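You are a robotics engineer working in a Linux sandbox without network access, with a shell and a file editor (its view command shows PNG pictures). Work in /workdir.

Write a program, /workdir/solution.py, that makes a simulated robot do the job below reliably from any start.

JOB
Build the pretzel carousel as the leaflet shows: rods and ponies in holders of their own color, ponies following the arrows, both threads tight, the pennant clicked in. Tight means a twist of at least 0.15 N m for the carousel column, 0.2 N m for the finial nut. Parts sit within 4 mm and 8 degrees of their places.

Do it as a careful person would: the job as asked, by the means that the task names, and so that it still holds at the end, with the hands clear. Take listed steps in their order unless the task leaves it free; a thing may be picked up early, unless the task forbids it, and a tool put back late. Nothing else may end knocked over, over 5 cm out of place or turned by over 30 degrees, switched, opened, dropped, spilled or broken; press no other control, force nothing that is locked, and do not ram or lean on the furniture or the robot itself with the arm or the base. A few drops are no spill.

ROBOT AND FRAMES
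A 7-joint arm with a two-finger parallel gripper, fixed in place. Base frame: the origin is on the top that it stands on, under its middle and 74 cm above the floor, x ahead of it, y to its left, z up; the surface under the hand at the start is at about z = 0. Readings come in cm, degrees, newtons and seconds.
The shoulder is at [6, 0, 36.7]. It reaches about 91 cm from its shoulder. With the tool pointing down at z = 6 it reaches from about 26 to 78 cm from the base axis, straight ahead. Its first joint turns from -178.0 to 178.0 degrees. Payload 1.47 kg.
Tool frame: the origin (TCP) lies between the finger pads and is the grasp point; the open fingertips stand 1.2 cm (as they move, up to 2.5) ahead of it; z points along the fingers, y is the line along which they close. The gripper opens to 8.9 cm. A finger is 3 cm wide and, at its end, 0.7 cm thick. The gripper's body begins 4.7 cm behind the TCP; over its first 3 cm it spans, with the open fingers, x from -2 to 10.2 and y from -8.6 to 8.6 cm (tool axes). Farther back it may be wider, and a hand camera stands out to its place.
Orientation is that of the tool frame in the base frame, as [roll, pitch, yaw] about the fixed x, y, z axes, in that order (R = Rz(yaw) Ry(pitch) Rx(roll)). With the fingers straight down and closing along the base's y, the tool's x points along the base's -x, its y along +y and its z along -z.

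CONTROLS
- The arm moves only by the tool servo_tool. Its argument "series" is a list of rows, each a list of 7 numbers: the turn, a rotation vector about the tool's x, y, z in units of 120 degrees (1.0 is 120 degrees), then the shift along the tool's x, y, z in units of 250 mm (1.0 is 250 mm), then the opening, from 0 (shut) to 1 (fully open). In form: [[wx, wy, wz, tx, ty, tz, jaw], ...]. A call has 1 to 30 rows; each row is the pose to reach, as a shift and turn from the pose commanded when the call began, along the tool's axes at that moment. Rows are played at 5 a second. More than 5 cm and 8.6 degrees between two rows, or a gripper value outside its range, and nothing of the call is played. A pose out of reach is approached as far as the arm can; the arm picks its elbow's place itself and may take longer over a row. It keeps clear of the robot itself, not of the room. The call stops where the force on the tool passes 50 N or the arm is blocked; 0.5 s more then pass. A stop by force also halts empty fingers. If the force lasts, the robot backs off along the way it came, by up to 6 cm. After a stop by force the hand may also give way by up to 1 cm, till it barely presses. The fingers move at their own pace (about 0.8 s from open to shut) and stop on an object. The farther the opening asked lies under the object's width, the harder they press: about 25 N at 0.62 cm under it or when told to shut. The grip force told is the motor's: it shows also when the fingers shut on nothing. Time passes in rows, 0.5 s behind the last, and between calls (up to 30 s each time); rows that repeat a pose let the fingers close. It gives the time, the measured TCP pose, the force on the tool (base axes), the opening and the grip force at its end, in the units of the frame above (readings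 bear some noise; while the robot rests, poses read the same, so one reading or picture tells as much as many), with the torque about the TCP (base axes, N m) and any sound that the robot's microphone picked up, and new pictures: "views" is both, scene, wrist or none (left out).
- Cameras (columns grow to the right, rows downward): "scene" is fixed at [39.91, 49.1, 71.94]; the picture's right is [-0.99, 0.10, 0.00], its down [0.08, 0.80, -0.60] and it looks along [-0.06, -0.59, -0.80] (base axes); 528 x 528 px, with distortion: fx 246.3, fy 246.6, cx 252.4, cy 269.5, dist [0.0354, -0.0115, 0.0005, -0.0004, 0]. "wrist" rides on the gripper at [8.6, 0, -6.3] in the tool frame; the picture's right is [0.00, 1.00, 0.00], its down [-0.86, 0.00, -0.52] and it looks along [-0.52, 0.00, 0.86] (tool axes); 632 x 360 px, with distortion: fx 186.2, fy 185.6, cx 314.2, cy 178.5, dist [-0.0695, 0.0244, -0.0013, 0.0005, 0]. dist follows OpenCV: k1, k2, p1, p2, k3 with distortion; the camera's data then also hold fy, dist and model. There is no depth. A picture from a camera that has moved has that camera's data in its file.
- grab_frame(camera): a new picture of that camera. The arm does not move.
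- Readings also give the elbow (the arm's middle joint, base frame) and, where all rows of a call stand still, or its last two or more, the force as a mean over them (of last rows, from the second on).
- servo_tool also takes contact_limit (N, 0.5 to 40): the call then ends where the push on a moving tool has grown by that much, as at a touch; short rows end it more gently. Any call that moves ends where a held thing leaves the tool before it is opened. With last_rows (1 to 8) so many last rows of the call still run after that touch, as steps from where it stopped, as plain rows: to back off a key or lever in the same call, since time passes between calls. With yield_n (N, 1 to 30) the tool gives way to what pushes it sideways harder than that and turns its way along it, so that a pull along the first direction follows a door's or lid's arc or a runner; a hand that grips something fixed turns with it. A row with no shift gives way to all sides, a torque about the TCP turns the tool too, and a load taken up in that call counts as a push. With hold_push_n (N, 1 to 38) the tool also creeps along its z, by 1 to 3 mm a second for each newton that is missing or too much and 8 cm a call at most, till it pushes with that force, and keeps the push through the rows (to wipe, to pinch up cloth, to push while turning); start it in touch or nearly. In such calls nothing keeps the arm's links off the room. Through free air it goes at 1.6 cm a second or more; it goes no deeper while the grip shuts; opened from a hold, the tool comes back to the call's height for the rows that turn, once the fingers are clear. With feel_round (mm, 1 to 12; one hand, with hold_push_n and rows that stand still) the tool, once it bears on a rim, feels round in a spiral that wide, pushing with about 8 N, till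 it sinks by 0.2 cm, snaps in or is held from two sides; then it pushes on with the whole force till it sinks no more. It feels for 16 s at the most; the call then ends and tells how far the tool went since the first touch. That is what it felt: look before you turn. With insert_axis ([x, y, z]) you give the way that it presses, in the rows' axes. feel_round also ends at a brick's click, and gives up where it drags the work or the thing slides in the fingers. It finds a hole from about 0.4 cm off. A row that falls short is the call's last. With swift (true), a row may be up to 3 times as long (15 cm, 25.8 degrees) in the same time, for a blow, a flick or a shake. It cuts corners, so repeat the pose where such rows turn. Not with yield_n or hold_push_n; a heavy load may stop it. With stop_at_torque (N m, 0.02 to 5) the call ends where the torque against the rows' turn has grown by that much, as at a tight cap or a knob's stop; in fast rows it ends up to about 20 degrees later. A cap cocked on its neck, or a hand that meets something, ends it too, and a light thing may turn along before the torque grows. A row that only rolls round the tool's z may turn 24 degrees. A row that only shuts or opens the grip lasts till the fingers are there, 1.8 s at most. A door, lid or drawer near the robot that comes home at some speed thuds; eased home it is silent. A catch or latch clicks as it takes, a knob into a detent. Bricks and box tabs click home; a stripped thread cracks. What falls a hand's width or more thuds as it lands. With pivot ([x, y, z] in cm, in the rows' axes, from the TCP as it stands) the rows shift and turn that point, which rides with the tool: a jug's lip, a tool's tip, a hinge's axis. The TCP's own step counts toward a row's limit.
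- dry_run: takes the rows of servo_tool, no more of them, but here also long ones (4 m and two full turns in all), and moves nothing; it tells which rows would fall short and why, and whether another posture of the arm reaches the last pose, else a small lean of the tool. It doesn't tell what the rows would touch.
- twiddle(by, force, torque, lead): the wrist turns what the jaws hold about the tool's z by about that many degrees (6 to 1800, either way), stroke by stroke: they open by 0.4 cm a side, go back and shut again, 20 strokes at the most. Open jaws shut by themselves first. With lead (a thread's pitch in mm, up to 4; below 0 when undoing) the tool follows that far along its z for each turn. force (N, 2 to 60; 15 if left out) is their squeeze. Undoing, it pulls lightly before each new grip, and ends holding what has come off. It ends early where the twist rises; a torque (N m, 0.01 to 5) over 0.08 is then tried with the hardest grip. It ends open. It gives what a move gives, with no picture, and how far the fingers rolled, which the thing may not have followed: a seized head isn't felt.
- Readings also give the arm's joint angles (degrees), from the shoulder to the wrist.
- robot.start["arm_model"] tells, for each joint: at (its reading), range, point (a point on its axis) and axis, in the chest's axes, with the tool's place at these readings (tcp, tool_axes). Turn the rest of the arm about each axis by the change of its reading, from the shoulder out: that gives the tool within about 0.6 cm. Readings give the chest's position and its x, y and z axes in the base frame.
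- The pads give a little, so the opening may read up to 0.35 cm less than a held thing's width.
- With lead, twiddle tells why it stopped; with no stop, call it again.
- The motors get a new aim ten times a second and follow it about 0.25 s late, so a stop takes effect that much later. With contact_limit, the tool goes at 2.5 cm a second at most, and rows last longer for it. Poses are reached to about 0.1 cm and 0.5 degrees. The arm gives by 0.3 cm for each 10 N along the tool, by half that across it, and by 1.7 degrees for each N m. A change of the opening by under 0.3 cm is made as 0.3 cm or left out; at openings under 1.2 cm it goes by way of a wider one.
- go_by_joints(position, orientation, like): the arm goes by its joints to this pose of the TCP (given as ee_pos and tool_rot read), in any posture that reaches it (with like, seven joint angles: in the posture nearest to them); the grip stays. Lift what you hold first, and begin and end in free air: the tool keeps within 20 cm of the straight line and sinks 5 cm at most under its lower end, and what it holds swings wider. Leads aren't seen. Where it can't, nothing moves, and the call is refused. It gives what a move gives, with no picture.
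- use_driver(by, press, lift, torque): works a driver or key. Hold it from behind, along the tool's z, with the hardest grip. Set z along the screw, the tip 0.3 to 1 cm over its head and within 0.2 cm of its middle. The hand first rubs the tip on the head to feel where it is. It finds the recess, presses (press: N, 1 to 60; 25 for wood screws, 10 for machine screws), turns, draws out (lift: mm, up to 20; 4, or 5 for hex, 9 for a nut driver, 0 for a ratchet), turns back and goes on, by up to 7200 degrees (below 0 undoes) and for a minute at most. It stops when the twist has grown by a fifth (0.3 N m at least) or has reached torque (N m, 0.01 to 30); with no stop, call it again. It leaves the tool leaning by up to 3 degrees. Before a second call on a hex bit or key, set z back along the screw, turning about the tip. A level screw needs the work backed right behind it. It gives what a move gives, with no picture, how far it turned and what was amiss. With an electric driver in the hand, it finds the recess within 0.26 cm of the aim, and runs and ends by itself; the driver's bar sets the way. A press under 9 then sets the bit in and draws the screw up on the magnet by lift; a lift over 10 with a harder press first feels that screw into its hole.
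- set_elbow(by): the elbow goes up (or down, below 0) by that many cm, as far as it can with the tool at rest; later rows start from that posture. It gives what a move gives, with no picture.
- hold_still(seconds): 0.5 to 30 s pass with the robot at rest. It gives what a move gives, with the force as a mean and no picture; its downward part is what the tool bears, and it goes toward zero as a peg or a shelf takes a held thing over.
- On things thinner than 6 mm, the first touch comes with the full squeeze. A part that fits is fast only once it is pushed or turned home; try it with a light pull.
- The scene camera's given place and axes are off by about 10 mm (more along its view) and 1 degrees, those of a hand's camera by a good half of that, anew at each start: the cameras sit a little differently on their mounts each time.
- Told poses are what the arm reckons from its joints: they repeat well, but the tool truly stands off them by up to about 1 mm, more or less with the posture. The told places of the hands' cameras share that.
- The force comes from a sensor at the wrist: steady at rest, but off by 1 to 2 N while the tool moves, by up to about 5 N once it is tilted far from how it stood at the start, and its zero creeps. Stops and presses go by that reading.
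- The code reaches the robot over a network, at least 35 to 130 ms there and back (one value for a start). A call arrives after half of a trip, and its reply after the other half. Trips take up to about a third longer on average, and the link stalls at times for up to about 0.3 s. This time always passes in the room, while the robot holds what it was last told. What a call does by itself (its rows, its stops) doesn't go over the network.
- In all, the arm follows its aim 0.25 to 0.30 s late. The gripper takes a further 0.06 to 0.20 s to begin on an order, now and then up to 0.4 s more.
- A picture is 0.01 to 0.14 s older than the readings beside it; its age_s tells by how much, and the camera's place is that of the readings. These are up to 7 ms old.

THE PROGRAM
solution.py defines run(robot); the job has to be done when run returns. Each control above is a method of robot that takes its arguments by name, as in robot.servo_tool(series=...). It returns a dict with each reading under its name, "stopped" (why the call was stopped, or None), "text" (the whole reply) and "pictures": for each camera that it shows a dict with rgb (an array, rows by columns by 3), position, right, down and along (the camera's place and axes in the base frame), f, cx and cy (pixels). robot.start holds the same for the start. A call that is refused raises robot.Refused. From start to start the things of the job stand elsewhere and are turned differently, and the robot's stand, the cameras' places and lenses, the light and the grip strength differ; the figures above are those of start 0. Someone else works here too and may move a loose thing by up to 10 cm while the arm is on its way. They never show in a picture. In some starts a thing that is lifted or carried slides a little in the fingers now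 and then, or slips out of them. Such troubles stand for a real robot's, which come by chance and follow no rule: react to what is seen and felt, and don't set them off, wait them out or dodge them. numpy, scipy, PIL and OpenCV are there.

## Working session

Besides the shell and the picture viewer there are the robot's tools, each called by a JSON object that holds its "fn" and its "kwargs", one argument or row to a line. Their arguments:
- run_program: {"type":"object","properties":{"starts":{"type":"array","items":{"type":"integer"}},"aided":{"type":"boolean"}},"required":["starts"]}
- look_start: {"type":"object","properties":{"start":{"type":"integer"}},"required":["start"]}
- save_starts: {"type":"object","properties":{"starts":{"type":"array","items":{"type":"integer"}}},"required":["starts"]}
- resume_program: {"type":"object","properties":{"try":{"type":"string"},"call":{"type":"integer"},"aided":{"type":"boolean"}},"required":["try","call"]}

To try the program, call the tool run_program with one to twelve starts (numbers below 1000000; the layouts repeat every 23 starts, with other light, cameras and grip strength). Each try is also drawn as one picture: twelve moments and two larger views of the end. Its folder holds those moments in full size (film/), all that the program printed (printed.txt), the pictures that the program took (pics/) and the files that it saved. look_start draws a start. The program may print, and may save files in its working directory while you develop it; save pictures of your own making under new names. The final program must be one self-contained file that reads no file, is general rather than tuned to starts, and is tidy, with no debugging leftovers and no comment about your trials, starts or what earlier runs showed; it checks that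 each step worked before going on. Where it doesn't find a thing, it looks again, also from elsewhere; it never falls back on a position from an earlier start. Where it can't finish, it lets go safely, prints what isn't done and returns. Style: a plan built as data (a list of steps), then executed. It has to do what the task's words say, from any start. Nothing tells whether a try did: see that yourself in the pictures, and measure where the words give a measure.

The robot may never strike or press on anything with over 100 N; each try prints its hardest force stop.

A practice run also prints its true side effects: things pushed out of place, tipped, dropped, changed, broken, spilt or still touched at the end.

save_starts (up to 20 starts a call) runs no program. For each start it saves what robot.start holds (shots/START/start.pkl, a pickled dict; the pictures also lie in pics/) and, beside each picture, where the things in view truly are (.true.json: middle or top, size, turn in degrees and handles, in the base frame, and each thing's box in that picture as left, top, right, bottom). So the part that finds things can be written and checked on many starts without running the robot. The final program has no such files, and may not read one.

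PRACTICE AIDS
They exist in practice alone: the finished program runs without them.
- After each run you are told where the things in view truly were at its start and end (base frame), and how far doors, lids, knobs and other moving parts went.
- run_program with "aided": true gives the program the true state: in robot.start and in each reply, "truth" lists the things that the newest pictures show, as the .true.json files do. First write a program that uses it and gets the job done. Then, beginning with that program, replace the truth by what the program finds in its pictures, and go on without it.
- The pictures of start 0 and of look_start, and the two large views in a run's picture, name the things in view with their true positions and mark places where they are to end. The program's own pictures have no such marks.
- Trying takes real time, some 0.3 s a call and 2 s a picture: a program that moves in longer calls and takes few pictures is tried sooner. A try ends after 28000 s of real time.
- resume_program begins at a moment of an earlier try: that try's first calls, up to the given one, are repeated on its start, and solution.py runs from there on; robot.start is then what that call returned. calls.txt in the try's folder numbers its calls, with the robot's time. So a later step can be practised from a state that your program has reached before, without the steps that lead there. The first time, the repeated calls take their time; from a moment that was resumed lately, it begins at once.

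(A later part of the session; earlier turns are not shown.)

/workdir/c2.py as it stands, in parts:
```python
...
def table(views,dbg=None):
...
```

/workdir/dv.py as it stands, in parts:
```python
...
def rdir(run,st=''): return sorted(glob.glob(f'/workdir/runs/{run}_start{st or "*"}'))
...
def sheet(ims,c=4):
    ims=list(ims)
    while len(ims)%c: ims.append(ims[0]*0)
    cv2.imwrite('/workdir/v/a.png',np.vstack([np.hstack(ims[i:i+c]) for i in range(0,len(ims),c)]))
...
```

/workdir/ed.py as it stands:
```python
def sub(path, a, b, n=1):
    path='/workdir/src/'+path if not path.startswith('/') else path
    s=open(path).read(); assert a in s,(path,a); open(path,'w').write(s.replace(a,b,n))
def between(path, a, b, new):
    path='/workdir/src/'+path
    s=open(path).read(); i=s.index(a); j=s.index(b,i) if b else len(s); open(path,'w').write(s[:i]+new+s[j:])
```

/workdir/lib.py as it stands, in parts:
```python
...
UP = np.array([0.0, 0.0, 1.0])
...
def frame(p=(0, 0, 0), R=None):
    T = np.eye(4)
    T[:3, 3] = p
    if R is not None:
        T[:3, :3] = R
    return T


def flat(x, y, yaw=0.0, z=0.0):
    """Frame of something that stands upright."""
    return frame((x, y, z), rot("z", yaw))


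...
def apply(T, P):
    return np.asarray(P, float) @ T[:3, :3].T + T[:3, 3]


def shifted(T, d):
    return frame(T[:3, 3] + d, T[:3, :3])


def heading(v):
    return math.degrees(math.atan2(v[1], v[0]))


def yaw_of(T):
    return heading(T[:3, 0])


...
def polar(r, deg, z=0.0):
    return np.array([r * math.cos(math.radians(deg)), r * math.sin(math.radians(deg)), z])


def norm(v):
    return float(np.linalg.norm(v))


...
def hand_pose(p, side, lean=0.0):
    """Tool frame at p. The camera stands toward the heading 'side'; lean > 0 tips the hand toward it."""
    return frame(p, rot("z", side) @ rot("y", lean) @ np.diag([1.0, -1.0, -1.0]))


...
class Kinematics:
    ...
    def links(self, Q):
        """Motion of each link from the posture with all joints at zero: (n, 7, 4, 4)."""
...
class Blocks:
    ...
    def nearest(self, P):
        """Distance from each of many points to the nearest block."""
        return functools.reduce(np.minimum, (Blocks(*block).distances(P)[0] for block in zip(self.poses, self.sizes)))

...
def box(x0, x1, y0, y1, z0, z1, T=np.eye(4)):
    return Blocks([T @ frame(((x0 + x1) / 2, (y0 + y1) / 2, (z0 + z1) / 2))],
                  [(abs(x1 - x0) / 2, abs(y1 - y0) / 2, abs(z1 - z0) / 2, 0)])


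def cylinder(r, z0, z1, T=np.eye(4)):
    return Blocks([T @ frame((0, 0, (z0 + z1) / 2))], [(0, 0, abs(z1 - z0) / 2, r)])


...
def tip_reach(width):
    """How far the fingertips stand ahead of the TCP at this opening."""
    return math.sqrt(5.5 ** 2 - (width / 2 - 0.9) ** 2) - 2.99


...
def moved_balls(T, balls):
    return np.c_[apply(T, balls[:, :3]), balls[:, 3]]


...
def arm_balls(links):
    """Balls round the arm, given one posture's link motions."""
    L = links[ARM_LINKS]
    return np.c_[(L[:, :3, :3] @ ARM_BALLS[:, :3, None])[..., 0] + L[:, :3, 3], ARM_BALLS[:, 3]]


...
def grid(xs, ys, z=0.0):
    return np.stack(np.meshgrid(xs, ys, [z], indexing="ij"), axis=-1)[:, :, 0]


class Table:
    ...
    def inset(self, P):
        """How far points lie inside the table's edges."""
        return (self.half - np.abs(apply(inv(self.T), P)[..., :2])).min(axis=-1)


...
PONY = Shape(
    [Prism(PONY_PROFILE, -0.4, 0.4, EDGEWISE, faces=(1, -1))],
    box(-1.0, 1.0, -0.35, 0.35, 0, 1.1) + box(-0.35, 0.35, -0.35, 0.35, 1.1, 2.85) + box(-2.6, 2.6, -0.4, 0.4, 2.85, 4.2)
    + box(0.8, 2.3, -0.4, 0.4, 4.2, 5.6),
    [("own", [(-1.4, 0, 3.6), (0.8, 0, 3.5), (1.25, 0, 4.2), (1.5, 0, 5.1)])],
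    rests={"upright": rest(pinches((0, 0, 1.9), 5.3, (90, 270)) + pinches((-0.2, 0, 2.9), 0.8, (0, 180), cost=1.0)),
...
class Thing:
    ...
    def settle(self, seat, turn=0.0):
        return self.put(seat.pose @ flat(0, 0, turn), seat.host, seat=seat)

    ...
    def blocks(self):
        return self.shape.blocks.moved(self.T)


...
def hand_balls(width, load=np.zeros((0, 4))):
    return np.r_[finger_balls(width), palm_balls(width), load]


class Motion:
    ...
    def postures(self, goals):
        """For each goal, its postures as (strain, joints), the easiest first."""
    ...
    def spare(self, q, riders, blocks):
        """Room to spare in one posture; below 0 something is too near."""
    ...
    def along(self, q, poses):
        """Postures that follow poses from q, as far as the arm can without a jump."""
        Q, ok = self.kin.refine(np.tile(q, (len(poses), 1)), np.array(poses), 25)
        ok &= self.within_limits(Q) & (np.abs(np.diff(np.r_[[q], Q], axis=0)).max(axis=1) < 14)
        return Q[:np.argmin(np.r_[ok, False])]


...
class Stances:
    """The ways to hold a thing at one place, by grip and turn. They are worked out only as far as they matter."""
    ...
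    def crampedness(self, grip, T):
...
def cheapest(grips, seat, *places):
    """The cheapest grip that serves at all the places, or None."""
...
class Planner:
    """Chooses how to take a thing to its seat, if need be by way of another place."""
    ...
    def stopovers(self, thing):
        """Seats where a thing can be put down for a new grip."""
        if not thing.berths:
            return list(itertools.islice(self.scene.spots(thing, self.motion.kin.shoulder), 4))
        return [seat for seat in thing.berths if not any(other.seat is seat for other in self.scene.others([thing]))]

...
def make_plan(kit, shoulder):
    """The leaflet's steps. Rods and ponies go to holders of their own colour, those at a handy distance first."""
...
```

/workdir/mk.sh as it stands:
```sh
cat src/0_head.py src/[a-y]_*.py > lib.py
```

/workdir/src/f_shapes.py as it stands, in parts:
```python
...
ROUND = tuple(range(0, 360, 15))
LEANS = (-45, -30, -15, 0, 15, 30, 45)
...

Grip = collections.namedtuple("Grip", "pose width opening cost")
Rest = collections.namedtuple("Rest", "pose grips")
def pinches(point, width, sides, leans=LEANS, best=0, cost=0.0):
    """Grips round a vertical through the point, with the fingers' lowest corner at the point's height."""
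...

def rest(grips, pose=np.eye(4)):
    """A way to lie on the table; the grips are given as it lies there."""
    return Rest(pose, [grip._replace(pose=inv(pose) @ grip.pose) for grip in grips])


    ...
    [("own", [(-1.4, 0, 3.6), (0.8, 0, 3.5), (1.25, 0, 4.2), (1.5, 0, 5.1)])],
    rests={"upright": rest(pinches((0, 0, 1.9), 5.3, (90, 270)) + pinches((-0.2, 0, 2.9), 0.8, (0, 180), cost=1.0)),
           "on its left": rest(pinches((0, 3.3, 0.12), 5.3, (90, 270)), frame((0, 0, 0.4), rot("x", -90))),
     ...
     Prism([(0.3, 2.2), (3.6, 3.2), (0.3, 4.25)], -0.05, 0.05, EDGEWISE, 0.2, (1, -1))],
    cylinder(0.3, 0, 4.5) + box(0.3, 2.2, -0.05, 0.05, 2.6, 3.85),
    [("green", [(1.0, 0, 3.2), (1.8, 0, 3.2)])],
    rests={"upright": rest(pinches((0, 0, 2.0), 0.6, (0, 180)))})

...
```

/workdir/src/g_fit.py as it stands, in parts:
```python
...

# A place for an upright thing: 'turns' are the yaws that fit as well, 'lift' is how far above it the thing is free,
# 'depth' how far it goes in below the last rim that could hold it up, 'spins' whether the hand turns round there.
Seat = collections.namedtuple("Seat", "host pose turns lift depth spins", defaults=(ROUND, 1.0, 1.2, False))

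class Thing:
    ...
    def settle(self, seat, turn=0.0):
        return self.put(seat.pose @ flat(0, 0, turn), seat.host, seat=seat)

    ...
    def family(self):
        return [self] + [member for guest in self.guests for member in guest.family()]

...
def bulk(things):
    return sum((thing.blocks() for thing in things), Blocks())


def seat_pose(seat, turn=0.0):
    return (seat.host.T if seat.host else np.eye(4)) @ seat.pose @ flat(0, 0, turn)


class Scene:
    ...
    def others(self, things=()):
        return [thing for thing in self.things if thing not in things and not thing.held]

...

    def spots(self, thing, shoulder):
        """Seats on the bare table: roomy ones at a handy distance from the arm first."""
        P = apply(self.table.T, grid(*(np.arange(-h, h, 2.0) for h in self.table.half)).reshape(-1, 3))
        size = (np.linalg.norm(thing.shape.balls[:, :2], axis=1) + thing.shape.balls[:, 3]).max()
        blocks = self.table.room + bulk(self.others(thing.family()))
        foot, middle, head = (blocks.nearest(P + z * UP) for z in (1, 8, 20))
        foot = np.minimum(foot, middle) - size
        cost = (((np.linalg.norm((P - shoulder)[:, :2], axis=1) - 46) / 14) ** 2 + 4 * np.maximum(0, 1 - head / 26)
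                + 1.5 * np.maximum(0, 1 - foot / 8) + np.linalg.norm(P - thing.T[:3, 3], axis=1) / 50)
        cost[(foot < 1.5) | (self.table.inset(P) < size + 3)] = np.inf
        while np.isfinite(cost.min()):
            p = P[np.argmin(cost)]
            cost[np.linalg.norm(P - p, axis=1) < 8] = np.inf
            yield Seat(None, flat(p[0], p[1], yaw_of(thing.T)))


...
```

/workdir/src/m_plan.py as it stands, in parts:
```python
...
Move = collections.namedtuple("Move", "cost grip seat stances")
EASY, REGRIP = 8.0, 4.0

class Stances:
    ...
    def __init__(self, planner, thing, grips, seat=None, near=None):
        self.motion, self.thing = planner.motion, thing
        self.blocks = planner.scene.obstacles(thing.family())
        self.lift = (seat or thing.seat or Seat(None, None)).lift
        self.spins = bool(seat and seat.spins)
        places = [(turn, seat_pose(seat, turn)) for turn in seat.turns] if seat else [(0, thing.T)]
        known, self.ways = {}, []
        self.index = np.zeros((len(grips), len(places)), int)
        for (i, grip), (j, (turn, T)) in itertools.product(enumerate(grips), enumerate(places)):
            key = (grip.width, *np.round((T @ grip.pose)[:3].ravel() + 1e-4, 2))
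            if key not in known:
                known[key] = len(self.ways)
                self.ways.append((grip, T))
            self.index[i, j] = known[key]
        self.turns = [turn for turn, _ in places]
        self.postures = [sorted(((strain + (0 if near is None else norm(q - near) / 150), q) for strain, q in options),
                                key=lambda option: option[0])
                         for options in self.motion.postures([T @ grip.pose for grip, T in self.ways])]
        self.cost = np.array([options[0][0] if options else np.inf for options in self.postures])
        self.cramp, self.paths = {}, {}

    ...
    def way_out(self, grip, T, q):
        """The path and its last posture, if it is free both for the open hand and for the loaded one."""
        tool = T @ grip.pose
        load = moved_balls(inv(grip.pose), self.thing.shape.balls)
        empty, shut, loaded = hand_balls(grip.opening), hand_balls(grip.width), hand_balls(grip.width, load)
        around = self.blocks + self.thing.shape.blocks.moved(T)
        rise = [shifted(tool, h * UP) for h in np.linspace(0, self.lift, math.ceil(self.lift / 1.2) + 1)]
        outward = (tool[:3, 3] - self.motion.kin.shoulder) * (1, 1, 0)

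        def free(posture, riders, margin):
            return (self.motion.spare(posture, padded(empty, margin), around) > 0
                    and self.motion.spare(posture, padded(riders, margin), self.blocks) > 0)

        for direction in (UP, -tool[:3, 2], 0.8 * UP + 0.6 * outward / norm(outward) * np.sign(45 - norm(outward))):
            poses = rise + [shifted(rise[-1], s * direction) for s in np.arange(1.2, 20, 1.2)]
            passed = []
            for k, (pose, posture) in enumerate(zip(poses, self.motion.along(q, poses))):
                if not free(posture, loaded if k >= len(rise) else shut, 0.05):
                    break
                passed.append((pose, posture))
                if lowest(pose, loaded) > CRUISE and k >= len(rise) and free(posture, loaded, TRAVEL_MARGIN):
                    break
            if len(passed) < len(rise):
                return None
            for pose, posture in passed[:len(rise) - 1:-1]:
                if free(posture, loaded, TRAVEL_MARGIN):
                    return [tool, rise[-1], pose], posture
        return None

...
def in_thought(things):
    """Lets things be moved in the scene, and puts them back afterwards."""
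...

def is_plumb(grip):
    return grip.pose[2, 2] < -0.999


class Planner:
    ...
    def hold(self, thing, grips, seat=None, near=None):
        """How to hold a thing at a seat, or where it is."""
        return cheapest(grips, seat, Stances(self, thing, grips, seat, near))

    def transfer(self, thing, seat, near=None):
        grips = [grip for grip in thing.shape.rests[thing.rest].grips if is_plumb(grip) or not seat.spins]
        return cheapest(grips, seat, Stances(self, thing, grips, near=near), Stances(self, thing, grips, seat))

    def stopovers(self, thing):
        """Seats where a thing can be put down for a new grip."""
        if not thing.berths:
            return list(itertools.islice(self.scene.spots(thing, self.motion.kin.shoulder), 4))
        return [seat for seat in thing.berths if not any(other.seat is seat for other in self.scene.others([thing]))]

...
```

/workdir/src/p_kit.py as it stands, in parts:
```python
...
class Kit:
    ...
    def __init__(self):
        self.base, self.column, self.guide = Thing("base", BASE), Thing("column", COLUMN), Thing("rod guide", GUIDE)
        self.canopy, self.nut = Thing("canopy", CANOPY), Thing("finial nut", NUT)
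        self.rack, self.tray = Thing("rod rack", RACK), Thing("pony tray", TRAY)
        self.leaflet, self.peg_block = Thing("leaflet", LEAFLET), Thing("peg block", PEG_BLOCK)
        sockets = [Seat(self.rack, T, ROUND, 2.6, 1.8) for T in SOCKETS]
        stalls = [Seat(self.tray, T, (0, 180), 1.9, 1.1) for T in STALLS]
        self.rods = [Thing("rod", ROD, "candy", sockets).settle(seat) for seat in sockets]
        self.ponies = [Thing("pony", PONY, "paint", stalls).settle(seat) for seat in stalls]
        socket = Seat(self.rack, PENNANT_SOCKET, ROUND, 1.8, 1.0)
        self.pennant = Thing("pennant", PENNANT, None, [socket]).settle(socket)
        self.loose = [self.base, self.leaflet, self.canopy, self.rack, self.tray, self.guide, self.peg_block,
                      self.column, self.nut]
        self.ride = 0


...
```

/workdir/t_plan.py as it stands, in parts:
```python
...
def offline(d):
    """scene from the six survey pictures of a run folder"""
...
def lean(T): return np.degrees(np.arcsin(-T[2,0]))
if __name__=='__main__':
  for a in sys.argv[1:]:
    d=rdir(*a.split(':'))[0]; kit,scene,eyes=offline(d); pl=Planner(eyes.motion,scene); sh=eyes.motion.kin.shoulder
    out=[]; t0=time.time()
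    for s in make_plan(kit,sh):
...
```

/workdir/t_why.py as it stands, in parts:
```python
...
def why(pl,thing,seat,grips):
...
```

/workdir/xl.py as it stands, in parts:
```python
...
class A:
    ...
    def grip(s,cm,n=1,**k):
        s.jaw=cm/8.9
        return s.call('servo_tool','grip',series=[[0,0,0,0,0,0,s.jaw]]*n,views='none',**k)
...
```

```bash
cd /workdir && python t_why.py 025:3:13 025:11:12 025:9:10 025:4:13 025:2:12 024:37:10 024:41:0 025:6:0 | cut -c1-900
```

```text
025:3:13 purple pony [15.95  4.68  1.  ] r 11 leaflet gap 23.5 stand 2.1 room 2.1
  pick (5.3, -45){path: 1, fing: 1} (5.3, -30){palm: 1, ik: 1} (5.3, -15){fing: 1, ik: 1} (5.3, 0){fing: 2} (5.3, 15){ik: 1, fing: 1} (5.3, 30){ik: 1, path: 1} (5.3, 45){fing: 1, palm: 1} (0.8, -45){fing: 2} (0.8, -30){fing: 2} (0.8, -15){fing: 2} (0.8, 0){ik: 2} (0.8, 15){fing: 2} (0.8, 30){fing: 2} (0.8, 45){fing: 2}
  seat (5.3, -45){OK: 1, palm: 1} (5.3, -30){OK: 1, palm: 1} (5.3, -15){palm: 2} (5.3, 0){palm: 2} (5.3, 15){palm: 1, OK: 1} (5.3, 30){palm: 1, OK: 1} (5.3, 45){palm: 1, OK: 1} (0.8, -45){palm: 2} (0.8, -30){fing: 2} (0.8, -15){palm: 2} (0.8, 0){palm: 2} (0.8, 15){palm: 2} (0.8, 30){fing: 2} (0.8, 45){palm: 2}
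025:11:12 yellow pony [ 11.22 -21.12   1.  ] r 22 leaflet gap 27.7 stand 7.8 room 7.8
  pick (5.3, -45){palm: 1, OK: 1} (5.3, -30){palm: 1, OK: 1} (5.3, -15){palm: 2} (5.3, 0){palm: 2} (5.3, 15){palm: 2} (5.3, 30){OK: 1, palm: 1} (5.3, 45){OK: 1, palm: 1} (0.8, -45){ik: 1, OK: 1} (0.8, -30){ik: 1, OK: 1} (0.8, -15){path: 1, OK: 1} (0.8, 0){OK: 2} (0.8, 15){OK: 1, palm: 1} (0.8, 30){OK: 1, palm: 1} (0.8, 45){OK: 1, ik: 1}
  seat (5.3, -45){path: 1, palm: 1} (5.3, -30){OK: 1, palm: 1} (5.3, -15){palm: 2} (5.3, 0){palm: 2} (5.3, 15){palm: 1, OK: 1} (5.3, 30){palm: 2} (5.3, 45){palm: 2} (0.8, -45){palm: 2} (0.8, -30){fing: 2} (0.8, -15){palm: 2} (0.8, 0){palm: 2} (0.8, 15){palm: 2} (0.8, 30){fing: 2} (0.8, 45){palm: 2}
025:9:10 purple pony [  9.75 -49.38   1.  ] r 50 leaflet gap 7.1 stand 35.9 room 16.6
  pick (5.3, -45){OK: 1, palm: 1} (5.3, -30){OK: 1, palm: 1} (5.3, -15){OK: 2} (5.3, 0){OK: 2} (5.3, 15){OK: 2} (5.3, 30){palm: 2} (5.3, 45){palm: 2} (0.8, -45){palm: 1, OK: 1} (0.8, -30){palm: 1, OK: 1} (0.8, -15){OK: 2} (0.8, 0){OK: 2} (0.8, 15){OK: 2} (0.8, 30){OK: 1, palm: 1} (0.8, 45){palm: 2}
  seat (5.3, -45){path: 1, palm: 1} (5.3, -30){path: 1, palm: 1} (5.3, -15){palm: 2} (5.3, 0){palm: 2} (5.3, 15){palm: 1, path: 1} (5.3, 30){palm: 1, OK: 1} (5.3, 45){palm: 1, path: 1} (0.8, -45){palm: 2} (0.8, -30){fing: 2} (0.8, -15){palm: 2} (0.8, 0){palm: 2} (0.8, 15){palm: 2} (0.8, 30){fing: 2} (0.8, 45){palm: 2}
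025:4:13 blue pony [  9.2  -20.37   1.  ] r 21 leaflet gap 27.0 stand 7.0 room 7.0
  pick (5.3, -45){ik: 1, OK: 1} (5.3, -30){palm: 1, OK: 1} (5.3, -15){path: 1, OK: 1} (5.3, 0){OK: 2} (5.3, 15){OK: 1, palm: 1} (5.3, 30){OK: 1, palm: 1} (5.3, 45){palm: 1, ik: 1} (0.8, -45){path: 1, palm: 1} (0.8, -30){OK: 1, palm: 1} (0.8, -15){OK: 2} (0.8, 0){OK: 2} (0.8, 15){OK: 2} (0.8, 30){palm: 1, OK: 1} (0.8, 45){palm: 1, OK: 1}
  seat (5.3, -45){OK: 1, palm: 1} (5.3, -30){OK: 1, palm: 1} (5.3, -15){palm: 2} (5.3, 0){palm: 2} (5.3, 15){palm: 1, OK: 1} (5.3, 30){palm: 1, OK: 1} (5.3, 45){palm: 1, OK: 1} (0.8, -45){palm: 2} (0.8, -30){fing: 2} (0.8, -15){palm: 2} (0.8, 0){palm: 2} (0.8, 15){palm: 2} (0.8, 30){fing: 2} (0.8, 45){palm: 2}
025:2:12 yellow pony [60.47 32.08  1.  ] r 63 leaflet gap 19.4 stand 46.8 room 24.5
  pick (5.3, -45){OK: 1, ik: 1} (5.3, -30){OK: 1, ik: 1} (5.3, -15){OK: 2} (5.3, 0){OK: 2} (5.3, 15){OK: 2} (5.3, 30){ik: 1, OK: 1} (5.3, 45){ik: 1, OK: 1} (0.8, -45){OK: 1, ik: 1} (0.8, -30){OK: 1, ik: 1} (0.8, -15){OK: 2} (0.8, 0){OK: 2} (0.8, 15){OK: 2} (0.8, 30){ik: 1, OK: 1} (0.8, 45){ik: 1, OK: 1}
  seat (5.3, -45){ik: 1, palm: 1} (5.3, -30){ik: 1, palm: 1} (5.3, -15){palm: 2} (5.3, 0){palm: 2} (5.3, 15){palm: 2} (5.3, 30){palm: 1, ik: 1} (5.3, 45){palm: 1, ik: 1} (0.8, -45){palm: 2} (0.8, -30){fing: 2} (0.8, -15){palm: 2} (0.8, 0){palm: 2} (0.8, 15){palm: 2} (0.8, 30){fing: 2} (0.8, 45){palm: 2}
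024:37:10 yellow pony [ 19.33 -26.65   1.  ] r 30 leaflet gap 25.5 stand 14.1 room 14.1
  pick (5.3, -45){ik: 1, OK: 1} (5.3, -30){OK: 2} (5.3, -15){OK: 2} (5.3, 0){OK: 2} (5.3, 15){OK: 2} (5.3, 30){OK: 2} (5.3, 45){OK: 1, path: 1} (0.8, -45){OK: 1, path: 1} (0.8, -30){OK: 1, path: 1} (0.8, -15){OK: 2} (0.8, 0){OK: 2} (0.8, 15){OK: 2} (0.8, 30){path: 1, OK: 1} (0.8, 45){path: 1, palm: 1}
  seat (5.3, -45){palm: 2} (5.3, -30){path: 1, palm: 1} (5.3, -15){palm: 2} (5.3, 0){palm: 2} (5.3, 15){palm: 2} (5.3, 30){palm: 2} (5.3, 45){palm: 2} (0.8, -45){palm: 2} (0.8, -30){fing: 2} (0.8, -15){palm: 2} (0.8, 0){palm: 2} (0.8, 15){palm: 2} (0.8, 30){fing: 2} (0.8, 45){palm: 2}
024:41:0 column [29.9   9.19  1.47] r 26 leaflet gap 30.7 stand 15.4 room 15.4
  pick (2.2, -45){OK: 2, ik: 1, palm: 1} (2.2, -30){OK: 2, ik: 2} (2.2, -15){OK: 2} (2.2, 0){palm: 1, OK: 2} (2.2, 15){palm: 2, OK: 2} (2.2, 30){ik: 2, OK: 2} (2.2, 45){ik: 1, palm: 3} (1.6, -45){OK: 1, ik: 1} (1.6, -30){OK: 1, ik: 1} (1.6, -15){OK: 1, palm: 1} (1.6, 0){palm: 1, path: 1} (1.6, 15){palm: 1, OK: 1} (1.6, 30){ik: 1, OK: 1} (1.6, 45){ik: 1, palm: 1}
  seat (1.6, 0){OK: 2}
025:6:0 column [  9.5  -30.72   1.47] r 31 leaflet gap 34.4 stand 17.3 room 17.3
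  pick (2.2, -45){OK: 2, ik: 2} (2.2, -30){OK: 2, palm: 1} (2.2, -15){OK: 2} (2.2, 0){palm: 1, OK: 2} (2.2, 15){palm: 2, OK: 2} (2.2, 30){ik: 1, OK: 2, palm: 1} (2.2, 45){ik: 2, palm: 2} (1.6, -45){OK: 1, ik: 1} (1.6, -30){OK: 1, ik: 1} (1.6, -15){OK: 1, palm: 1} (1.6, 0){palm: 1, OK: 1} (1.6, 15){palm: 1, OK: 1} (1.6, 30){ik: 1, OK: 1} (1.6, 45){ik: 1, palm: 1}
  seat (1.6, 0){OK: 2}
```

```bash
cd /workdir && cat > t_x.py <<'EOF'
import sys; sys.argv=sys.argv[:1]
from t_why import *
for run,st in (('024','41'),('025','6'),('025','0')):
    kit,scene,eyes=offline(rdir(run,st)[0]); pl=Planner(eyes.motion,scene); c=kit.column
    G=c.shape.rests['lying'].grips; sp=pl.stopovers(c); print(st,[s.pose[:2,3].round() for s in sp])
    S=Stances(pl,c,G); S2=Stances(pl,c,G,sp[0]); out=[]
    for i,g in enumerate(G):
        up=np.degrees(np.arccos(-g.pose[2,2]))
        if up>95: continue
        a=cheapest([g],None,Stances(pl,c,[g])); b=cheapest([g],None,Stances(pl,c,[g],sp[0]))
        out.append('s%.0f tilt%.0f cam%s %s/%s'%(g.pose[2,3],up,'up' if g.pose[2,0]>0 else 'dn',a and round(a.cost,1),b and round(b.cost,1)))
    print('  ',' | '.join(out).replace('None','-'))
kit,scene,eyes=offline(rdir('025','3')[0]); pl=Planner(eyes.motion,scene); M=eyes.motion
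plan=make_plan(kit,M.kin.shoulder)
for s in plan[:13]: s.thing.settle(s.seat,s.seat.turns[0])
t=plan[13].thing; G=t.shape.rests['upright'].grips; S=Stances(pl,t,G)
for k,(g,T) in enumerate(S.ways):
    if S.postures[k] and np.isfinite(S.crampedness(g,T)):
        for strain,q in S.postures[k]:
            L=M.kin.links(q[None])[0]; arm=arm_balls(L); r=moved_balls(T@g.pose,hand_balls(g.opening))
            print(round(lean(T@g.pose)),q.round(),'%.1f spare %.2f arm %.2f hand %.2f'%(strain,M.spare(q,hand_balls(g.opening),S.blocks),S.blocks.gap(arm[ARM_LINKS>0]),S.blocks.gap(r)), len(M.along(q,[shifted(T@g.pose,h*UP) for h in np.arange(0,12,1.)])))
EOF
python t_x.py
```

```text
41 [array([36., 27.]), array([53., 24.]), array([32., 20.]), array([ 23., -45.])]
   s6 tilt93 camup -/- | s6 tilt78 camup -/1.3 | s6 tilt63 camup -/1.7 | s7 tilt48 camup -/- | s7 tilt48 camdn -/2.2 | s6 tilt63 camdn -/- | s6 tilt78 camdn 4.8/- | s6 tilt93 camdn 2.5/- | s4 tilt93 camup 3.6/- | s4 tilt78 camup -/- | s4 tilt63 camup -/2.7 | s4 tilt48 camup -/- | s4 tilt48 camdn -/- | s4 tilt63 camdn -/- | s4 tilt78 camdn 5.2/- | s4 tilt93 camdn 3.4/- | s9 tilt93 camup -/3.0 | s10 tilt78 camup -/3.2 | s10 tilt63 camup -/3.7 | s10 tilt48 camup -/4.8 | s10 tilt48 camdn -/4.2 | s10 tilt63 camdn -/3.0 | s10 tilt78 camdn -/- | s9 tilt93 camdn -/-
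6 [array([  7., -47.]), array([  5., -39.]), array([  7., -55.]), array([ 15., -49.])]
   s6 tilt93 camup -/- | s6 tilt78 camup -/3.5 | s6 tilt63 camup -/1.7 | s7 tilt48 camup -/- | s7 tilt48 camdn -/2.2 | s6 tilt63 camdn -/- | s6 tilt78 camdn 3.5/- | s6 tilt93 camdn 2.0/- | s4 tilt93 camup 3.5/- | s4 tilt78 camup -/- | s4 tilt63 camup -/2.9 | s4 tilt48 camup -/- | s4 tilt48 camdn -/- | s4 tilt63 camdn -/- | s4 tilt78 camdn 2.6/- | s4 tilt93 camdn 3.3/- | s9 tilt93 camup -/- | s10 tilt78 camup -/3.0 | s10 tilt63 camup -/3.7 | s10 tilt48 camup -/4.4 | s10 tilt48 camdn -/4.2 | s10 tilt63 camdn -/3.0 | s10 tilt78 camdn -/- | s9 tilt93 camdn 4.5/-
0 [array([29., 36.]), array([21., 38.]), array([31., 28.]), array([13., 40.])]
   s6 tilt93 camup 1.9/- | s6 tilt78 camup 1.8/3.0 | s6 tilt63 camup 2.6/1.7 | s7 tilt48 camup -/- | s7 tilt48 camdn 6.7/2.2 | s6 tilt63 camdn 2.4/- | s6 tilt78 camdn 1.8/- | s6 tilt93 camdn 1.9/- | s4 tilt93 camup 2.8/- | s4 tilt78 camup 2.8/- | s4 tilt63 camup 5.1/2.7 | s4 tilt48 camup -/- | s4 tilt48 camdn 7.5/- | s4 tilt63 camdn 3.4/- | s4 tilt78 camdn 2.8/- | s4 tilt93 camdn 2.9/- | s9 tilt93 camup 4.0/- | s10 tilt78 camup 3.7/2.9 | s10 tilt63 camup 3.7/3.7 | s10 tilt48 camup -/4.9 | s10 tilt48 camdn 9.1/4.2 | s10 tilt63 camdn 5.3/3.0 | s10 tilt78 camdn 3.7/- | s9 tilt93 camdn 4.0/-
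-45 [ -65.   55.   60.  154.  -53.   70. -132.] 1.3 spare 1.04 arm 6.00 hand 1.04 5
-45 [ 94.  52. -60. 154.  56.  74. 141.] 1.5 spare -8.72 arm -6.22 hand 1.04 5
-45 [  40.   55.  -30.  132. -147.  -52.  -31.] 2.0 spare -0.18 arm 2.32 hand 1.04 12
-45 [-11.  55.  30. 130. 156. -49.  33.] 2.8 spare 1.04 arm 6.00 hand 1.04 6
-45 [-40.  81.  60. 137. 121. -72.  70.] 3.5 spare 1.04 arm 5.44 hand 1.04 12
-45 [  72.   84.  -60.  138. -115.  -81.  -65.] 4.1 spare -9.67 arm -7.17 hand 1.04 12
30 [ 20.   8.   0. 172.  10.  30.  -0.] 0.5 spare 0.41 arm 6.00 hand 0.41 12
30 [ 55.  10. -30. 172.  23.  32.  -9.] 1.0 spare 0.40 arm 6.00 hand 0.41 12
30 [-16.   9.  30. 173.  -4.  29.   9.] 1.1 spare 0.41 arm 6.00 hand 0.41 12
30 [-61.  24.  60. 170. -42.  37.  35.] 1.3 spare 0.40 arm 6.00 hand 0.41 1
30 [ 95.  23. -60. 169.  50.  42. -27.] 1.3 spare -0.14 arm 2.36 hand 0.41 1
30 [  40.   40.  -30.  146. -146.  -36.  147.] 2.5 spare 0.41 arm 5.23 hand 0.41 7
30 [ -36.   60.   60.  151.  120.  -51. -106.] 2.5 spare 0.41 arm 6.00 hand 0.41 11
30 [  70.   62.  -60.  152. -113.  -59.  113.] 2.5 spare -8.06 arm -5.56 hand 0.41 12
30 [  -8.   40.   30.  144.  155.  -33. -144.] 3.1 spare 0.41 arm 6.00 hand 0.41 4
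```

```bash
cd /workdir && python - <<'EOF'
from ed import *
sub('g_fit.py','''Seat = collections.namedtuple("Seat", "host pose turns lift depth spins", defaults=(ROUND, 1.0, 1.2, False))''',
'''Seat = collections.namedtuple("Seat", "host pose turns lift depth spins rest", defaults=(ROUND, 1.0, 1.2, False, "upright"))''')
sub('g_fit.py','# A place for an upright thing:','# A place for a thing:')
sub('g_fit.py','seat.host, seat=seat)','seat.host, seat.rest, seat)')
between('g_fit.py','    def spots(','\n\n# -----','''    def spots(self, thing, shoulder, rest="upright"):
        """Seats on the bare table: roomy ones at a handy distance from the arm first."""
        P = apply(self.table.T, grid(*(np.arange(-h, h, 2.0) for h in self.table.half)).reshape(-1, 3))
        balls = moved_balls(thing.shape.rests[rest].pose, thing.shape.balls)
        middle = (balls.min(axis=0) + balls.max(axis=0))[:2] / 2
        size = (np.linalg.norm(balls[:, :2] - middle, axis=1) + balls[:, 3]).max()
        blocks = self.table.room + bulk(self.others(thing.family()))
        foot, waist, head = (blocks.nearest(P + z * UP) for z in (1, 8, 20))
        foot = np.minimum(foot, waist) - size
        cost = (((np.linalg.norm((P - shoulder)[:, :2], axis=1) - 44) / 12) ** 2 + 4 * np.maximum(0, 1 - head / 26)
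                + 1.5 * np.maximum(0, 1 - foot / 8) + np.linalg.norm(P - thing.T[:3, 3], axis=1) / 50)
        cost[(foot < 1.5) | (self.table.inset(P) < size + 3)] = np.inf
        while np.isfinite(cost.min()):
            p = P[np.argmin(cost)]
            cost[np.linalg.norm(P - p, axis=1) < 8] = np.inf
            if rest == "upright":
                yield Seat(None, flat(*p[:2], yaw_of(thing.T)))
                continue
            for yaw in heading(p - shoulder) + np.array([70, -70]):
                yield Seat(None, flat(*p[:2], yaw) @ flat(*-middle) @ thing.shape.rests[rest].pose, (0,), rest=rest)
''')
between('m_plan.py','    def stopovers(',None,'''    def stopovers(self, thing, rest):
        """Seats where a thing can be put down for a new grip; each way round counts as one where that matters."""
        if rest != "upright" or not thing.berths:
            return list(itertools.islice(self.scene.spots(thing, self.motion.kin.shoulder, rest), 4))
        free = [seat for seat in thing.berths if not any(norm(other.T[:3, 3] - seat_pose(seat)[:3, 3]) < 1
                                                         for other in self.scene.others([thing, seat.host]))]
        free.sort(key=lambda seat: abs(norm((seat_pose(seat)[:3, 3] - self.motion.kin.shoulder)[:2]) - 45))
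        return free if len(thing.shape.turns) > 1 else [seat._replace(turns=(t,)) for seat in free for t in seat.turns]

    def next_move(self, thing, seat, near=None, stops=2):
        """The first move toward the seat, with a cost for the whole way; None if there is no way."""
        best = self.transfer(thing, seat, near)
        for rest in ["upright", thing.rest][:min(stops, 1 + (thing.rest != "upright"))]:
            for stopover in self.stopovers(thing, rest):
                if best and best.cost < (EASY if best.seat is seat else EASY + REGRIP):
                    return best
                first = self.transfer(thing, stopover, near)
                if not first:
                    continue
                with in_thought([thing]):
                    second = self.next_move(thing.settle(stopover, first.stances[1].turn), seat, stops=rest != "upright")
                if second and (not best or max(first.cost, second.cost) + REGRIP < best.cost):
                    best = first._replace(cost=max(first.cost, second.cost) + REGRIP)
        return best

    def rehearse(self, plan):
        """The cost of each step, were the plan carried out as the scene stands."""
        costs = []
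        with in_thought([step.thing for step in plan]):
            for step in plan:
                move = self.next_move(step.thing, step.seat)
                costs.append(move.cost if move else NO_WAY)
                step.thing.settle(step.seat, step.seat.turns[0])
        return np.array(costs)

    def better_site(self, base, plan):
        """A seat for the base from which the plan is much easier than where it stands, or None."""
        def toil(costs):
            return np.maximum(0, costs - EASY).sum()

        best, least = None, toil(self.rehearse(plan)) - SHIFT
        for site in itertools.islice(self.scene.spots(base, self.motion.kin.shoulder), 4):
            move = least > 0 and self.transfer(base, site._replace(turns=(0, 15, -15)))
            if move:
                with in_thought([base]):
                    base.settle(site, move.stances[1].turn)
                    cost = toil(np.r_[move.cost, self.rehearse(plan)])
                if cost < least:
                    best, least = site._replace(turns=(move.stances[1].turn,)), cost - SHIFT
        return best


''')
sub('m_plan.py','EASY, REGRIP = 8.0, 4.0','\n# Costs: of a move that needs no second thought, of a new grip, of shifting the base, of a step that can\'t be done.\nEASY, REGRIP, SHIFT, NO_WAY = 8.0, 4.0, 3.0, 100.0')
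sub('m_plan.py','''        outward = (tool[:3, 3] - self.motion.kin.shoulder) * (1, 1, 0)
''','''        outward = (tool[:3, 3] - self.motion.kin.shoulder) * (1, 1, 0)
        handier = outward / norm(outward) * np.sign(45 - norm(outward))
''')
sub('m_plan.py','(UP, -tool[:3, 2], 0.8 * UP + 0.6 * outward / norm(outward) * np.sign(45 - norm(outward)))','(UP, -tool[:3, 2], 0.8 * UP + 0.6 * handier, 0.6 * UP + 0.8 * handier)')
sub('f_shapes.py','pinches((0, 0, 1.9), 5.3, (90, 270))','pinches((0, 0, 1.9), 5.3, (90, 270), LEANS + (-38, -22, 22, 38))')
sub('p_kit.py','(0, 180), 1.9, 1.1)','(0, 180), 1.6, 1.1)')
EOF
sh mk.sh; python - <<'EOF'
from ed import *
s=open('/workdir/t_plan.py').read(); i=s.index("    out=[]; t0")
s=s[:i]+'''    out=[]; t0=time.time(); plan=make_plan(kit,sh); r0=norm((kit.base.T[:3,3]-sh)[:2])
    site=pl.better_site(kit.base,plan)
    if site: out.append('SITE moved %.0f'%norm((seat_pose(site)-kit.base.T)[:3,3])); kit.base.settle(site,site.turns[0])
    for s in plan:
        m=pl.next_move(s.thing,s.seat)
        if not m or m.cost>2.5: out.append(s.thing.name[-3:]+(' --' if not m else ' %.1f%s'%(m.cost,'' if m.seat is s.seat else '*')))
        s.thing.settle(s.seat,s.seat.turns[0])
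    print(a,'r%.0f>%.0f %.0fs'%(r0,norm((kit.base.T[:3,3]-sh)[:2]),time.time()-t0),'|'.join(out),flush=True)
'''
open('/workdir/t_plan.py','w').write(s)
EOF
(python t_plan.py 025:1 025:2 025:3 025:4 025:5 025:6 024:20 024:37 > /tmp/a.txt 2>&1 & python t_plan.py 025:7 025:8 025:9 025:10 025:11 025:0 024:41 > /tmp/b.txt 2>&1; wait); cat /tmp/a.txt /tmp/b.txt
```

```text
025:1 r38>38 17s umn 7.7*|ony 4.5|ony 5.7*
025:2 r34>53 31s SITE moved 41|umn 7.3*|nut 3.6
025:3 r38>38 105s umn 6.6*|ony 4.5|ony 5.4|ony 2.5|ony --
025:4 r39>39 25s umn 7.9*|ony 6.3*|ony 6.3*|ony 6.2*|ony 6.5*|ant 3.0
025:5 r43>43 125s umn 6.5*|ony 3.5|ony 4.2|ony 6.0*|ony 6.2*|ant --
025:6 r27>49 135s SITE moved 37|umn 11.6*|ony --
024:20 r28>28 81s umn 6.4*|ony --|nut 6.8*
024:37 r32>37 32s SITE moved 9|umn 6.7*|ony 2.9|ony 7.7|ony 6.1*|ony 5.8*
025:7 r36>36 14s umn 6.3*|ony 4.4|ony 3.1|nut 6.4*
025:8 r42>42 18s umn 7.0*|ony 5.7*|ony 5.7*|ony 5.2*
025:9 r40>40 22s umn 6.3*|ony 9.4*
025:10 r43>43 17s umn 8.0*|ony 5.2*|ony 5.2*|ony 6.0*|nut 2.7
025:11 r35>35 25s umn 6.0*|ony 8.4*|ony 8.4*|ony 5.2*|ony 5.2*|ant 2.9
025:0 r18>36 59s SITE moved 35|umn 6.8*|ony 3.7|ony 3.0
024:41 r32>32 39s umn 10.2*|ony 6.3|ony 6.3*|ony 6.2*|ony 6.2*|ant 4.3
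```

```bash
cd /workdir && python - <<'EOF'
from ed import *
sub('m_plan.py','''    def transfer(self, thing, seat, near=None):
        grips = [grip for grip in thing.shape.rests[thing.rest].grips if is_plumb(grip) or not seat.spins]
''','''    def transfer(self, thing, seat, near=None):
        grips = grips_for(thing, thing.rest, seat)
''')
sub('m_plan.py','''def is_plumb(grip):
    return grip.pose[2, 2] < -0.999
''','''def grips_for(thing, rest, seat):
    """The grips on a thing that lies that way; where it is to be spun, only those along its axis."""
    return [grip for grip in thing.shape.rests[rest].grips if grip.pose[2, 2] < -0.999 or not seat.spins]
''')
sub('m_plan.py','''        best = self.transfer(thing, seat, near)
        for rest''','''        best = self.transfer(thing, seat, near)
        if stops and not best and not (self.hold(thing, grips_for(thing, "upright", seat), seat)
                                       and self.hold(thing, thing.shape.rests[thing.rest].grips)):
            return None
        for rest''')
between('m_plan.py','    def rehearse(',None,'''    def toil(self, plan, seats_only=False, enough=np.inf):
        """How much harder than easy the plan would be, as the scene stands."""
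        total = 0.0
        with in_thought([step.thing for step in plan]):
            for _, _, thing, seat in plan:
                if total < enough and not seats_only:
                    move = self.next_move(thing, seat)
                    total += max(0, move.cost - EASY - REGRIP * (move.seat is not seat)) if move else NO_WAY
                elif total < enough and (seat.spins or thing.shape is PONY):
                    move = self.hold(thing, grips_for(thing, "upright", seat), seat)
                    total += max(0, move.cost - EASY / 2) if move else NO_WAY
                thing.settle(seat, seat.turns[0])
        return total

    def better_site(self, base, plan):
        """A seat for the base at which the plan is much easier than where it stands, or None."""
        least = self.toil(plan, seats_only=True) - SHIFT
        sites = [Seat(None, base.T)] + list(itertools.islice(self.scene.spots(base, self.motion.kin.shoulder), 14))
        ranked = []
        for site, turn in itertools.product(sites, (0, 20, -20)):
            if least > 0 and sum(cost < 1 for cost, _ in ranked) < 3:
                with in_thought([base]):
                    base.settle(site, turn)
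                    ranked.append((self.toil(plan, True, least), site._replace(turns=(turn,))))
        ranked = [site for cost, site in sorted(ranked, key=lambda rank: int(rank[0])) if cost < least]
        best, least = None, self.toil(plan) - SHIFT if ranked else 0
        for site in ranked[:4]:
            if least > 0 and self.transfer(base, site):
                with in_thought([base]):
                    base.settle(site, site.turns[0])
                    cost = self.toil(plan, enough=least)
                if cost < least:
                    best, least = site, cost - SHIFT
        return best


''')
EOF
sh mk.sh
(python t_plan.py 025:1 025:2 025:3 025:4 025:5 025:6 024:20 024:37 > /tmp/a.txt 2>&1 & python t_plan.py 025:7 025:8 025:9 025:10 025:11 025:0 024:41 > /tmp/b.txt 2>&1; wait); cat /tmp/a.txt /tmp/b.txt; python t_why.py 025:3:13 | cut -c1-700 | head -2
```

```text
025:1 r38>38 9s umn 7.7*|ony 4.5|ony 5.7*
025:2 r34>53 37s SITE moved 41|umn 7.3*|nut 3.6
025:3 r38>38 9s umn 6.6*|ony 4.5|ony 5.4|ony 2.5|ony --
025:4 r39>39 13s umn 7.9*|ony 6.3*|ony 6.3*|ony 6.2*|ony 6.5*|ant 3.0
025:5 r43>43 11s umn 6.5*|ony 3.5|ony 4.2|ony 6.0*|ony 6.2*|ant --
025:6 r27>49 60s SITE moved 37|umn 11.6*
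024:20 r28>28 19s umn 6.4*|ony --|nut 6.8*
024:37 r32>37 36s SITE moved 9|umn 6.7*|ony 2.9|ony 7.7|ony 6.1*|ony 5.8*
025:7 r36>36 7s umn 6.3*|ony 4.4|ony 3.1|nut 6.4*
025:8 r42>42 10s umn 7.0*|ony 5.7*|ony 5.7*|ony 5.2*
025:9 r40>40 14s umn 6.3*|ony 9.4*
025:10 r43>43 10s umn 8.0*|ony 5.2*|ony 5.2*|ony 6.0*|nut 2.7
025:11 r35>35 14s umn 6.0*|ony 8.4*|ony 8.4*|ony 5.2*|ony 5.2*|ant 2.9
025:0 r18>36 40s SITE moved 35|umn 6.8*|ony 3.7|ony 3.0
024:41 r32>32 20s umn 10.2*|ony 6.3|ony 6.3*|ony 6.2*|ony 6.2*|ant 4.3
025:3:13 purple pony [15.95  4.68  1.  ] r 11 leaflet gap 23.5 stand 2.1 room 2.1
  pick (5.3, -45){path: 1, fing: 1} (5.3, -30){palm: 1, ik: 1} (5.3, -15){fing: 1, ik: 1} (5.3, 0){fing: 2} (5.3, 15){ik: 1, fing: 1} (5.3, 30){ik: 1, path: 1} (5.3, 45){fing: 1, palm: 1} (5.3, -38){path: 1, ik: 1} (5.3, -22){palm: 1, ik: 1} (5.3, 22){ik: 1, palm: 1} (5.3, 38){ik: 1, path: 1} (0.8, -45){fing: 2} (0.8, -30){fing: 2} (0.8, -15){fing: 2} (0.8, 0){ik: 2} (0.8, 15){fing: 2} (0.8, 30){fing: 2} (0.8, 45){fing: 2}Traceback (most recent call last):
  File "/workdir/t_why.py", line 23, in <module>
    print('  seat',why(pl,t,s.seat,[g for g in t.shape.rests['upright'].grips if is_plumb(g) or not s.seat.spins]))
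                                                                                 ^^^^^^^^
NameError: name 'is_plumb' is not defined
```

```bash
cd /workdir && sed -i 's/\[g for g in t.shape.rests\[.upright.\].grips if is_plumb(g) or not s.seat.spins\]/grips_for(t,"upright",s.seat)/' t_why.py && cat > t_map.py <<'EOF'
from t_plan import *
def draw(kit,scene,sh,extra=(),label=''):
    P=apply(scene.table.T,grid(np.arange(-66,66,.33),np.arange(-48,48,.33))); B=scene.table.room+bulk(scene.others())
    H=np.zeros(P.shape[:2])
    for z in (0.3,2,5,8,12,20,27): H[B.nearest(P.reshape(-1,3)+z*UP).reshape(H.shape)<0]=z+3
    im=cv2.applyColorMap(np.uint8(H*8),cv2.COLORMAP_VIRIDIS).transpose(1,0,2)[::-1].copy()
    def px(p): q=apply(inv(scene.table.T),p); return int((q[0]+66)/.33),int((48-q[1])/.33)
    for r in (30,60): cv2.circle(im,px(sh),int(r/.33),(255,255,255),1)
    for k,p in enumerate(extra): cv2.putText(im,str(k),px(p),0,.35,(0,0,255))
    cv2.putText(im,label,(20,14),0,.5,(0,0,0)); return im
if __name__=='__main__':
    ims=[]
    for a in sys.argv[1:]:
        kit,scene,eyes=offline(rdir(*a.split(':'))[0]); sh=eyes.motion.kin.shoulder
        ims.append(draw(kit,scene,sh,[s.pose[:3,3] for s in itertools.islice(scene.spots(kit.base,sh),14)],a))
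    sheet(ims,3)
EOF
python t_map.py 024:20 025:6 025:2 025:3 025:5 025:0; cat > t_x.py <<'EOF'
import sys; sys.argv=sys.argv[:1]
from t_why import *
kit,scene,eyes=offline(rdir('025','3')[0]); pl=Planner(eyes.motion,scene); M=eyes.motion
plan=make_plan(kit,M.kin.shoulder)
for s in plan[:13]: s.thing.settle(s.seat,s.seat.turns[0])
t=plan[13].thing; G=t.shape.rests['upright'].grips; S=Stances(pl,t,G)
for k,(g,T) in enumerate(S.ways):
    if S.postures[k] and np.isfinite(S.crampedness(g,T)):
        tool=T@g.pose; out=(tool[:3,3]-M.kin.shoulder)*(1,1,0); out/=norm(out)
        poses=[shifted(tool,h*UP) for h in (0,.8,1.6)]+[shifted(tool,1.6*UP+s*(.6*UP+.8*out)) for s in (1.2,2.4,5,10)]
        load=moved_balls(inv(g.pose),t.shape.balls); Q=M.along(S.postures[k][0][1],poses)
        print(round(lean(tool)),len(Q),[np.round([S.blocks.gap(moved_balls(X,b)) for X in poses],2) for b in (hand_balls(g.opening),load)],np.round([t.blocks().gap(moved_balls(X,hand_balls(g.opening))) for X in poses],2))
EOF
python t_x.py
```

```text
-45 7 [array([ 1.04,  0.49, -0.02,  0.16,  1.04,  2.94,  6.  ]), array([-0.7 , -0.3 ,  0.5 ,  1.23,  2.17,  3.72,  6.  ])] [0.65 0.65 0.65 1.02 1.88 4.13 6.  ]
-38 5 [array([ 0.72,  0.22, -0.28, -0.02,  0.79,  2.68,  6.  ]), array([-0.7 , -0.3 ,  0.5 ,  1.23,  2.17,  3.73,  6.  ])] [0.65 0.65 0.65 0.98 1.78 3.94 6.  ]
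30 7 [array([ 0.41,  0.02, -0.25,  0.08,  0.69,  2.57,  6.  ]), array([-0.7 , -0.3 ,  0.5 ,  1.22,  2.17,  3.73,  6.  ])] [0.65 0.65 0.65 0.99 1.7  3.72 6.  ]
38 7 [array([ 0.72,  0.22, -0.28, -0.02,  0.79,  2.68,  6.  ]), array([-0.7 , -0.3 ,  0.5 ,  1.23,  2.17,  3.73,  6.  ])] [0.65 0.65 0.65 0.98 1.78 3.94 6.  ]
```

View /workdir/v/a.png

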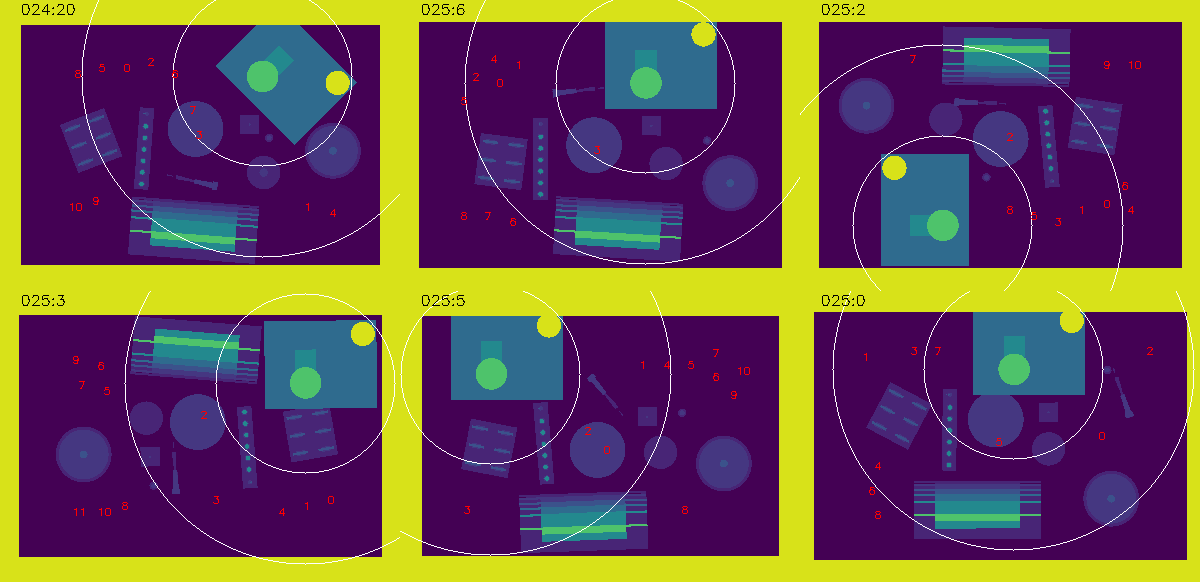

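```bash
cd /workdir && python - <<'EOF'
from ed import *
between('f_shapes.py','Grip = collections','def rest(','''# 'swivel' is the yaw by which the shutting fingers turn the thing.
Grip = collections.namedtuple("Grip", "pose width opening cost swivel", defaults=(0.0, 0.0))
Rest = collections.namedtuple("Rest", "pose grips")


def pinches(point, width, sides, leans=LEANS, best=0, cost=0.0, short=0.0):
    """Grips round a vertical through the point, with the fingers' lowest corner at the point's height."""
    grips = []
    for side, lean in itertools.product(sides, leans):
        corner = 1.2 * np.clip(lean / 35, -1, 1)
        offset = polar(short * np.sign(lean), side, (1.5 - abs(corner)) * abs(math.sin(math.radians(lean))))
        pose = hand_pose(point + offset, side, lean) @ frame((-corner, 0, -tip_reach(width)))
        grips.append(Grip(pose, width, round(width + 1.2, 1), cost + (abs(lean - best) / 30) ** 2))
    return grips


''')
sub('f_shapes.py','''    rests={"upright": rest(pinches((0, 0, 1.9), 5.3, (90, 270), LEANS + (-38, -22, 22, 38)) + pinches((-0.2, 0, 2.9), 0.8, (0, 180), cost=1.0)),''',
'''    rests={"upright": rest(pinches((0, 0, 1.9), 5.3, (90, 270), LEANS + (-38, -22, 22, 38))
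                           + pinches((0, 0, 1.9), 5.3, (90, 270), (-45, -38, 30, 38), cost=2.0, short=0.6)
                           + pinches((-0.2, 0, 2.9), 0.8, (0, 180), cost=1.0)),''')
sub('f_shapes.py','''    cylinder(0.3, 0, 4.5) + box(0.3, 2.2, -0.05, 0.05, 2.6, 3.85),''','''    cylinder(0.3, 0, 4.5) + box(0.3, 1.8, -0.05, 0.05, 2.5, 3.95) + box(1.8, 3.2, -0.05, 0.05, 2.9, 3.55),''')
sub('f_shapes.py','''    rests={"upright": rest(pinches((0, 0, 2.0), 0.6, (0, 180)))})''','''    rests={"upright": rest([grip._replace(opening=opening, swivel=swivel)
                            for swivel, opening in ((0, 2.2), (35, 3.4), (-35, 3.4), (55, 4.6), (-55, 4.6))
                            for grip in pinches((0, 0, 2.0), 0.6, (swivel, swivel + 180), cost=abs(swivel) / 12)])})''')
sub('m_plan.py','key = (grip.width, *','key = (grip.opening, *')
EOF
sh mk.sh; python t_plan.py 025:3 025:5; cat > t_x.py <<'EOF'
import sys; sys.argv=sys.argv[:1]
from t_why import *
kit,scene,eyes=offline(rdir('024','20')[0]); pl=Planner(eyes.motion,scene); M=eyes.motion
plan=make_plan(kit,M.kin.shoulder); b=kit.base
print(pl.toil(plan,True),pl.toil(plan))
for site in list(itertools.islice(scene.spots(b,M.kin.shoulder),6)):
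    tr=pl.transfer(b,site)
    with in_thought([b]):
        b.settle(site); print(site.pose[:2,3],tr and tr.cost,pl.toil(plan,True))
print(why(pl,b,None,b.shape.rests['upright'].grips))
EOF
python t_x.py
```

```text
025:3 r38>38 9s umn 6.6*|ony 4.5|ony 5.4|ony 2.5|ony 3.5
025:5 r43>43 11s umn 6.5*|ony 3.5|ony 4.2|ony 6.0*|ony 6.2*|ant 7.0
100.0 100.0
[ 37.2  -33.71] 0.25 200.0
[27.3  41.24] 0.25 200.0
[ 30.13 -29.47] 0.25 200.0
[35.79 -1.19] 0.25 100.0
[23.06 48.31] 0.25 300.0
[ 42.86 -39.37] 0.25 200.0
(0.8, -45){OK: 2, ik: 1} (0.8, -30){OK: 2} (0.8, -15){OK: 2} (0.8, 0){OK: 2} (0.8, 15){OK: 2} (0.8, 30){OK: 2} (0.8, 45){path: 1, OK: 2, palm: 2, ik: 1}
```

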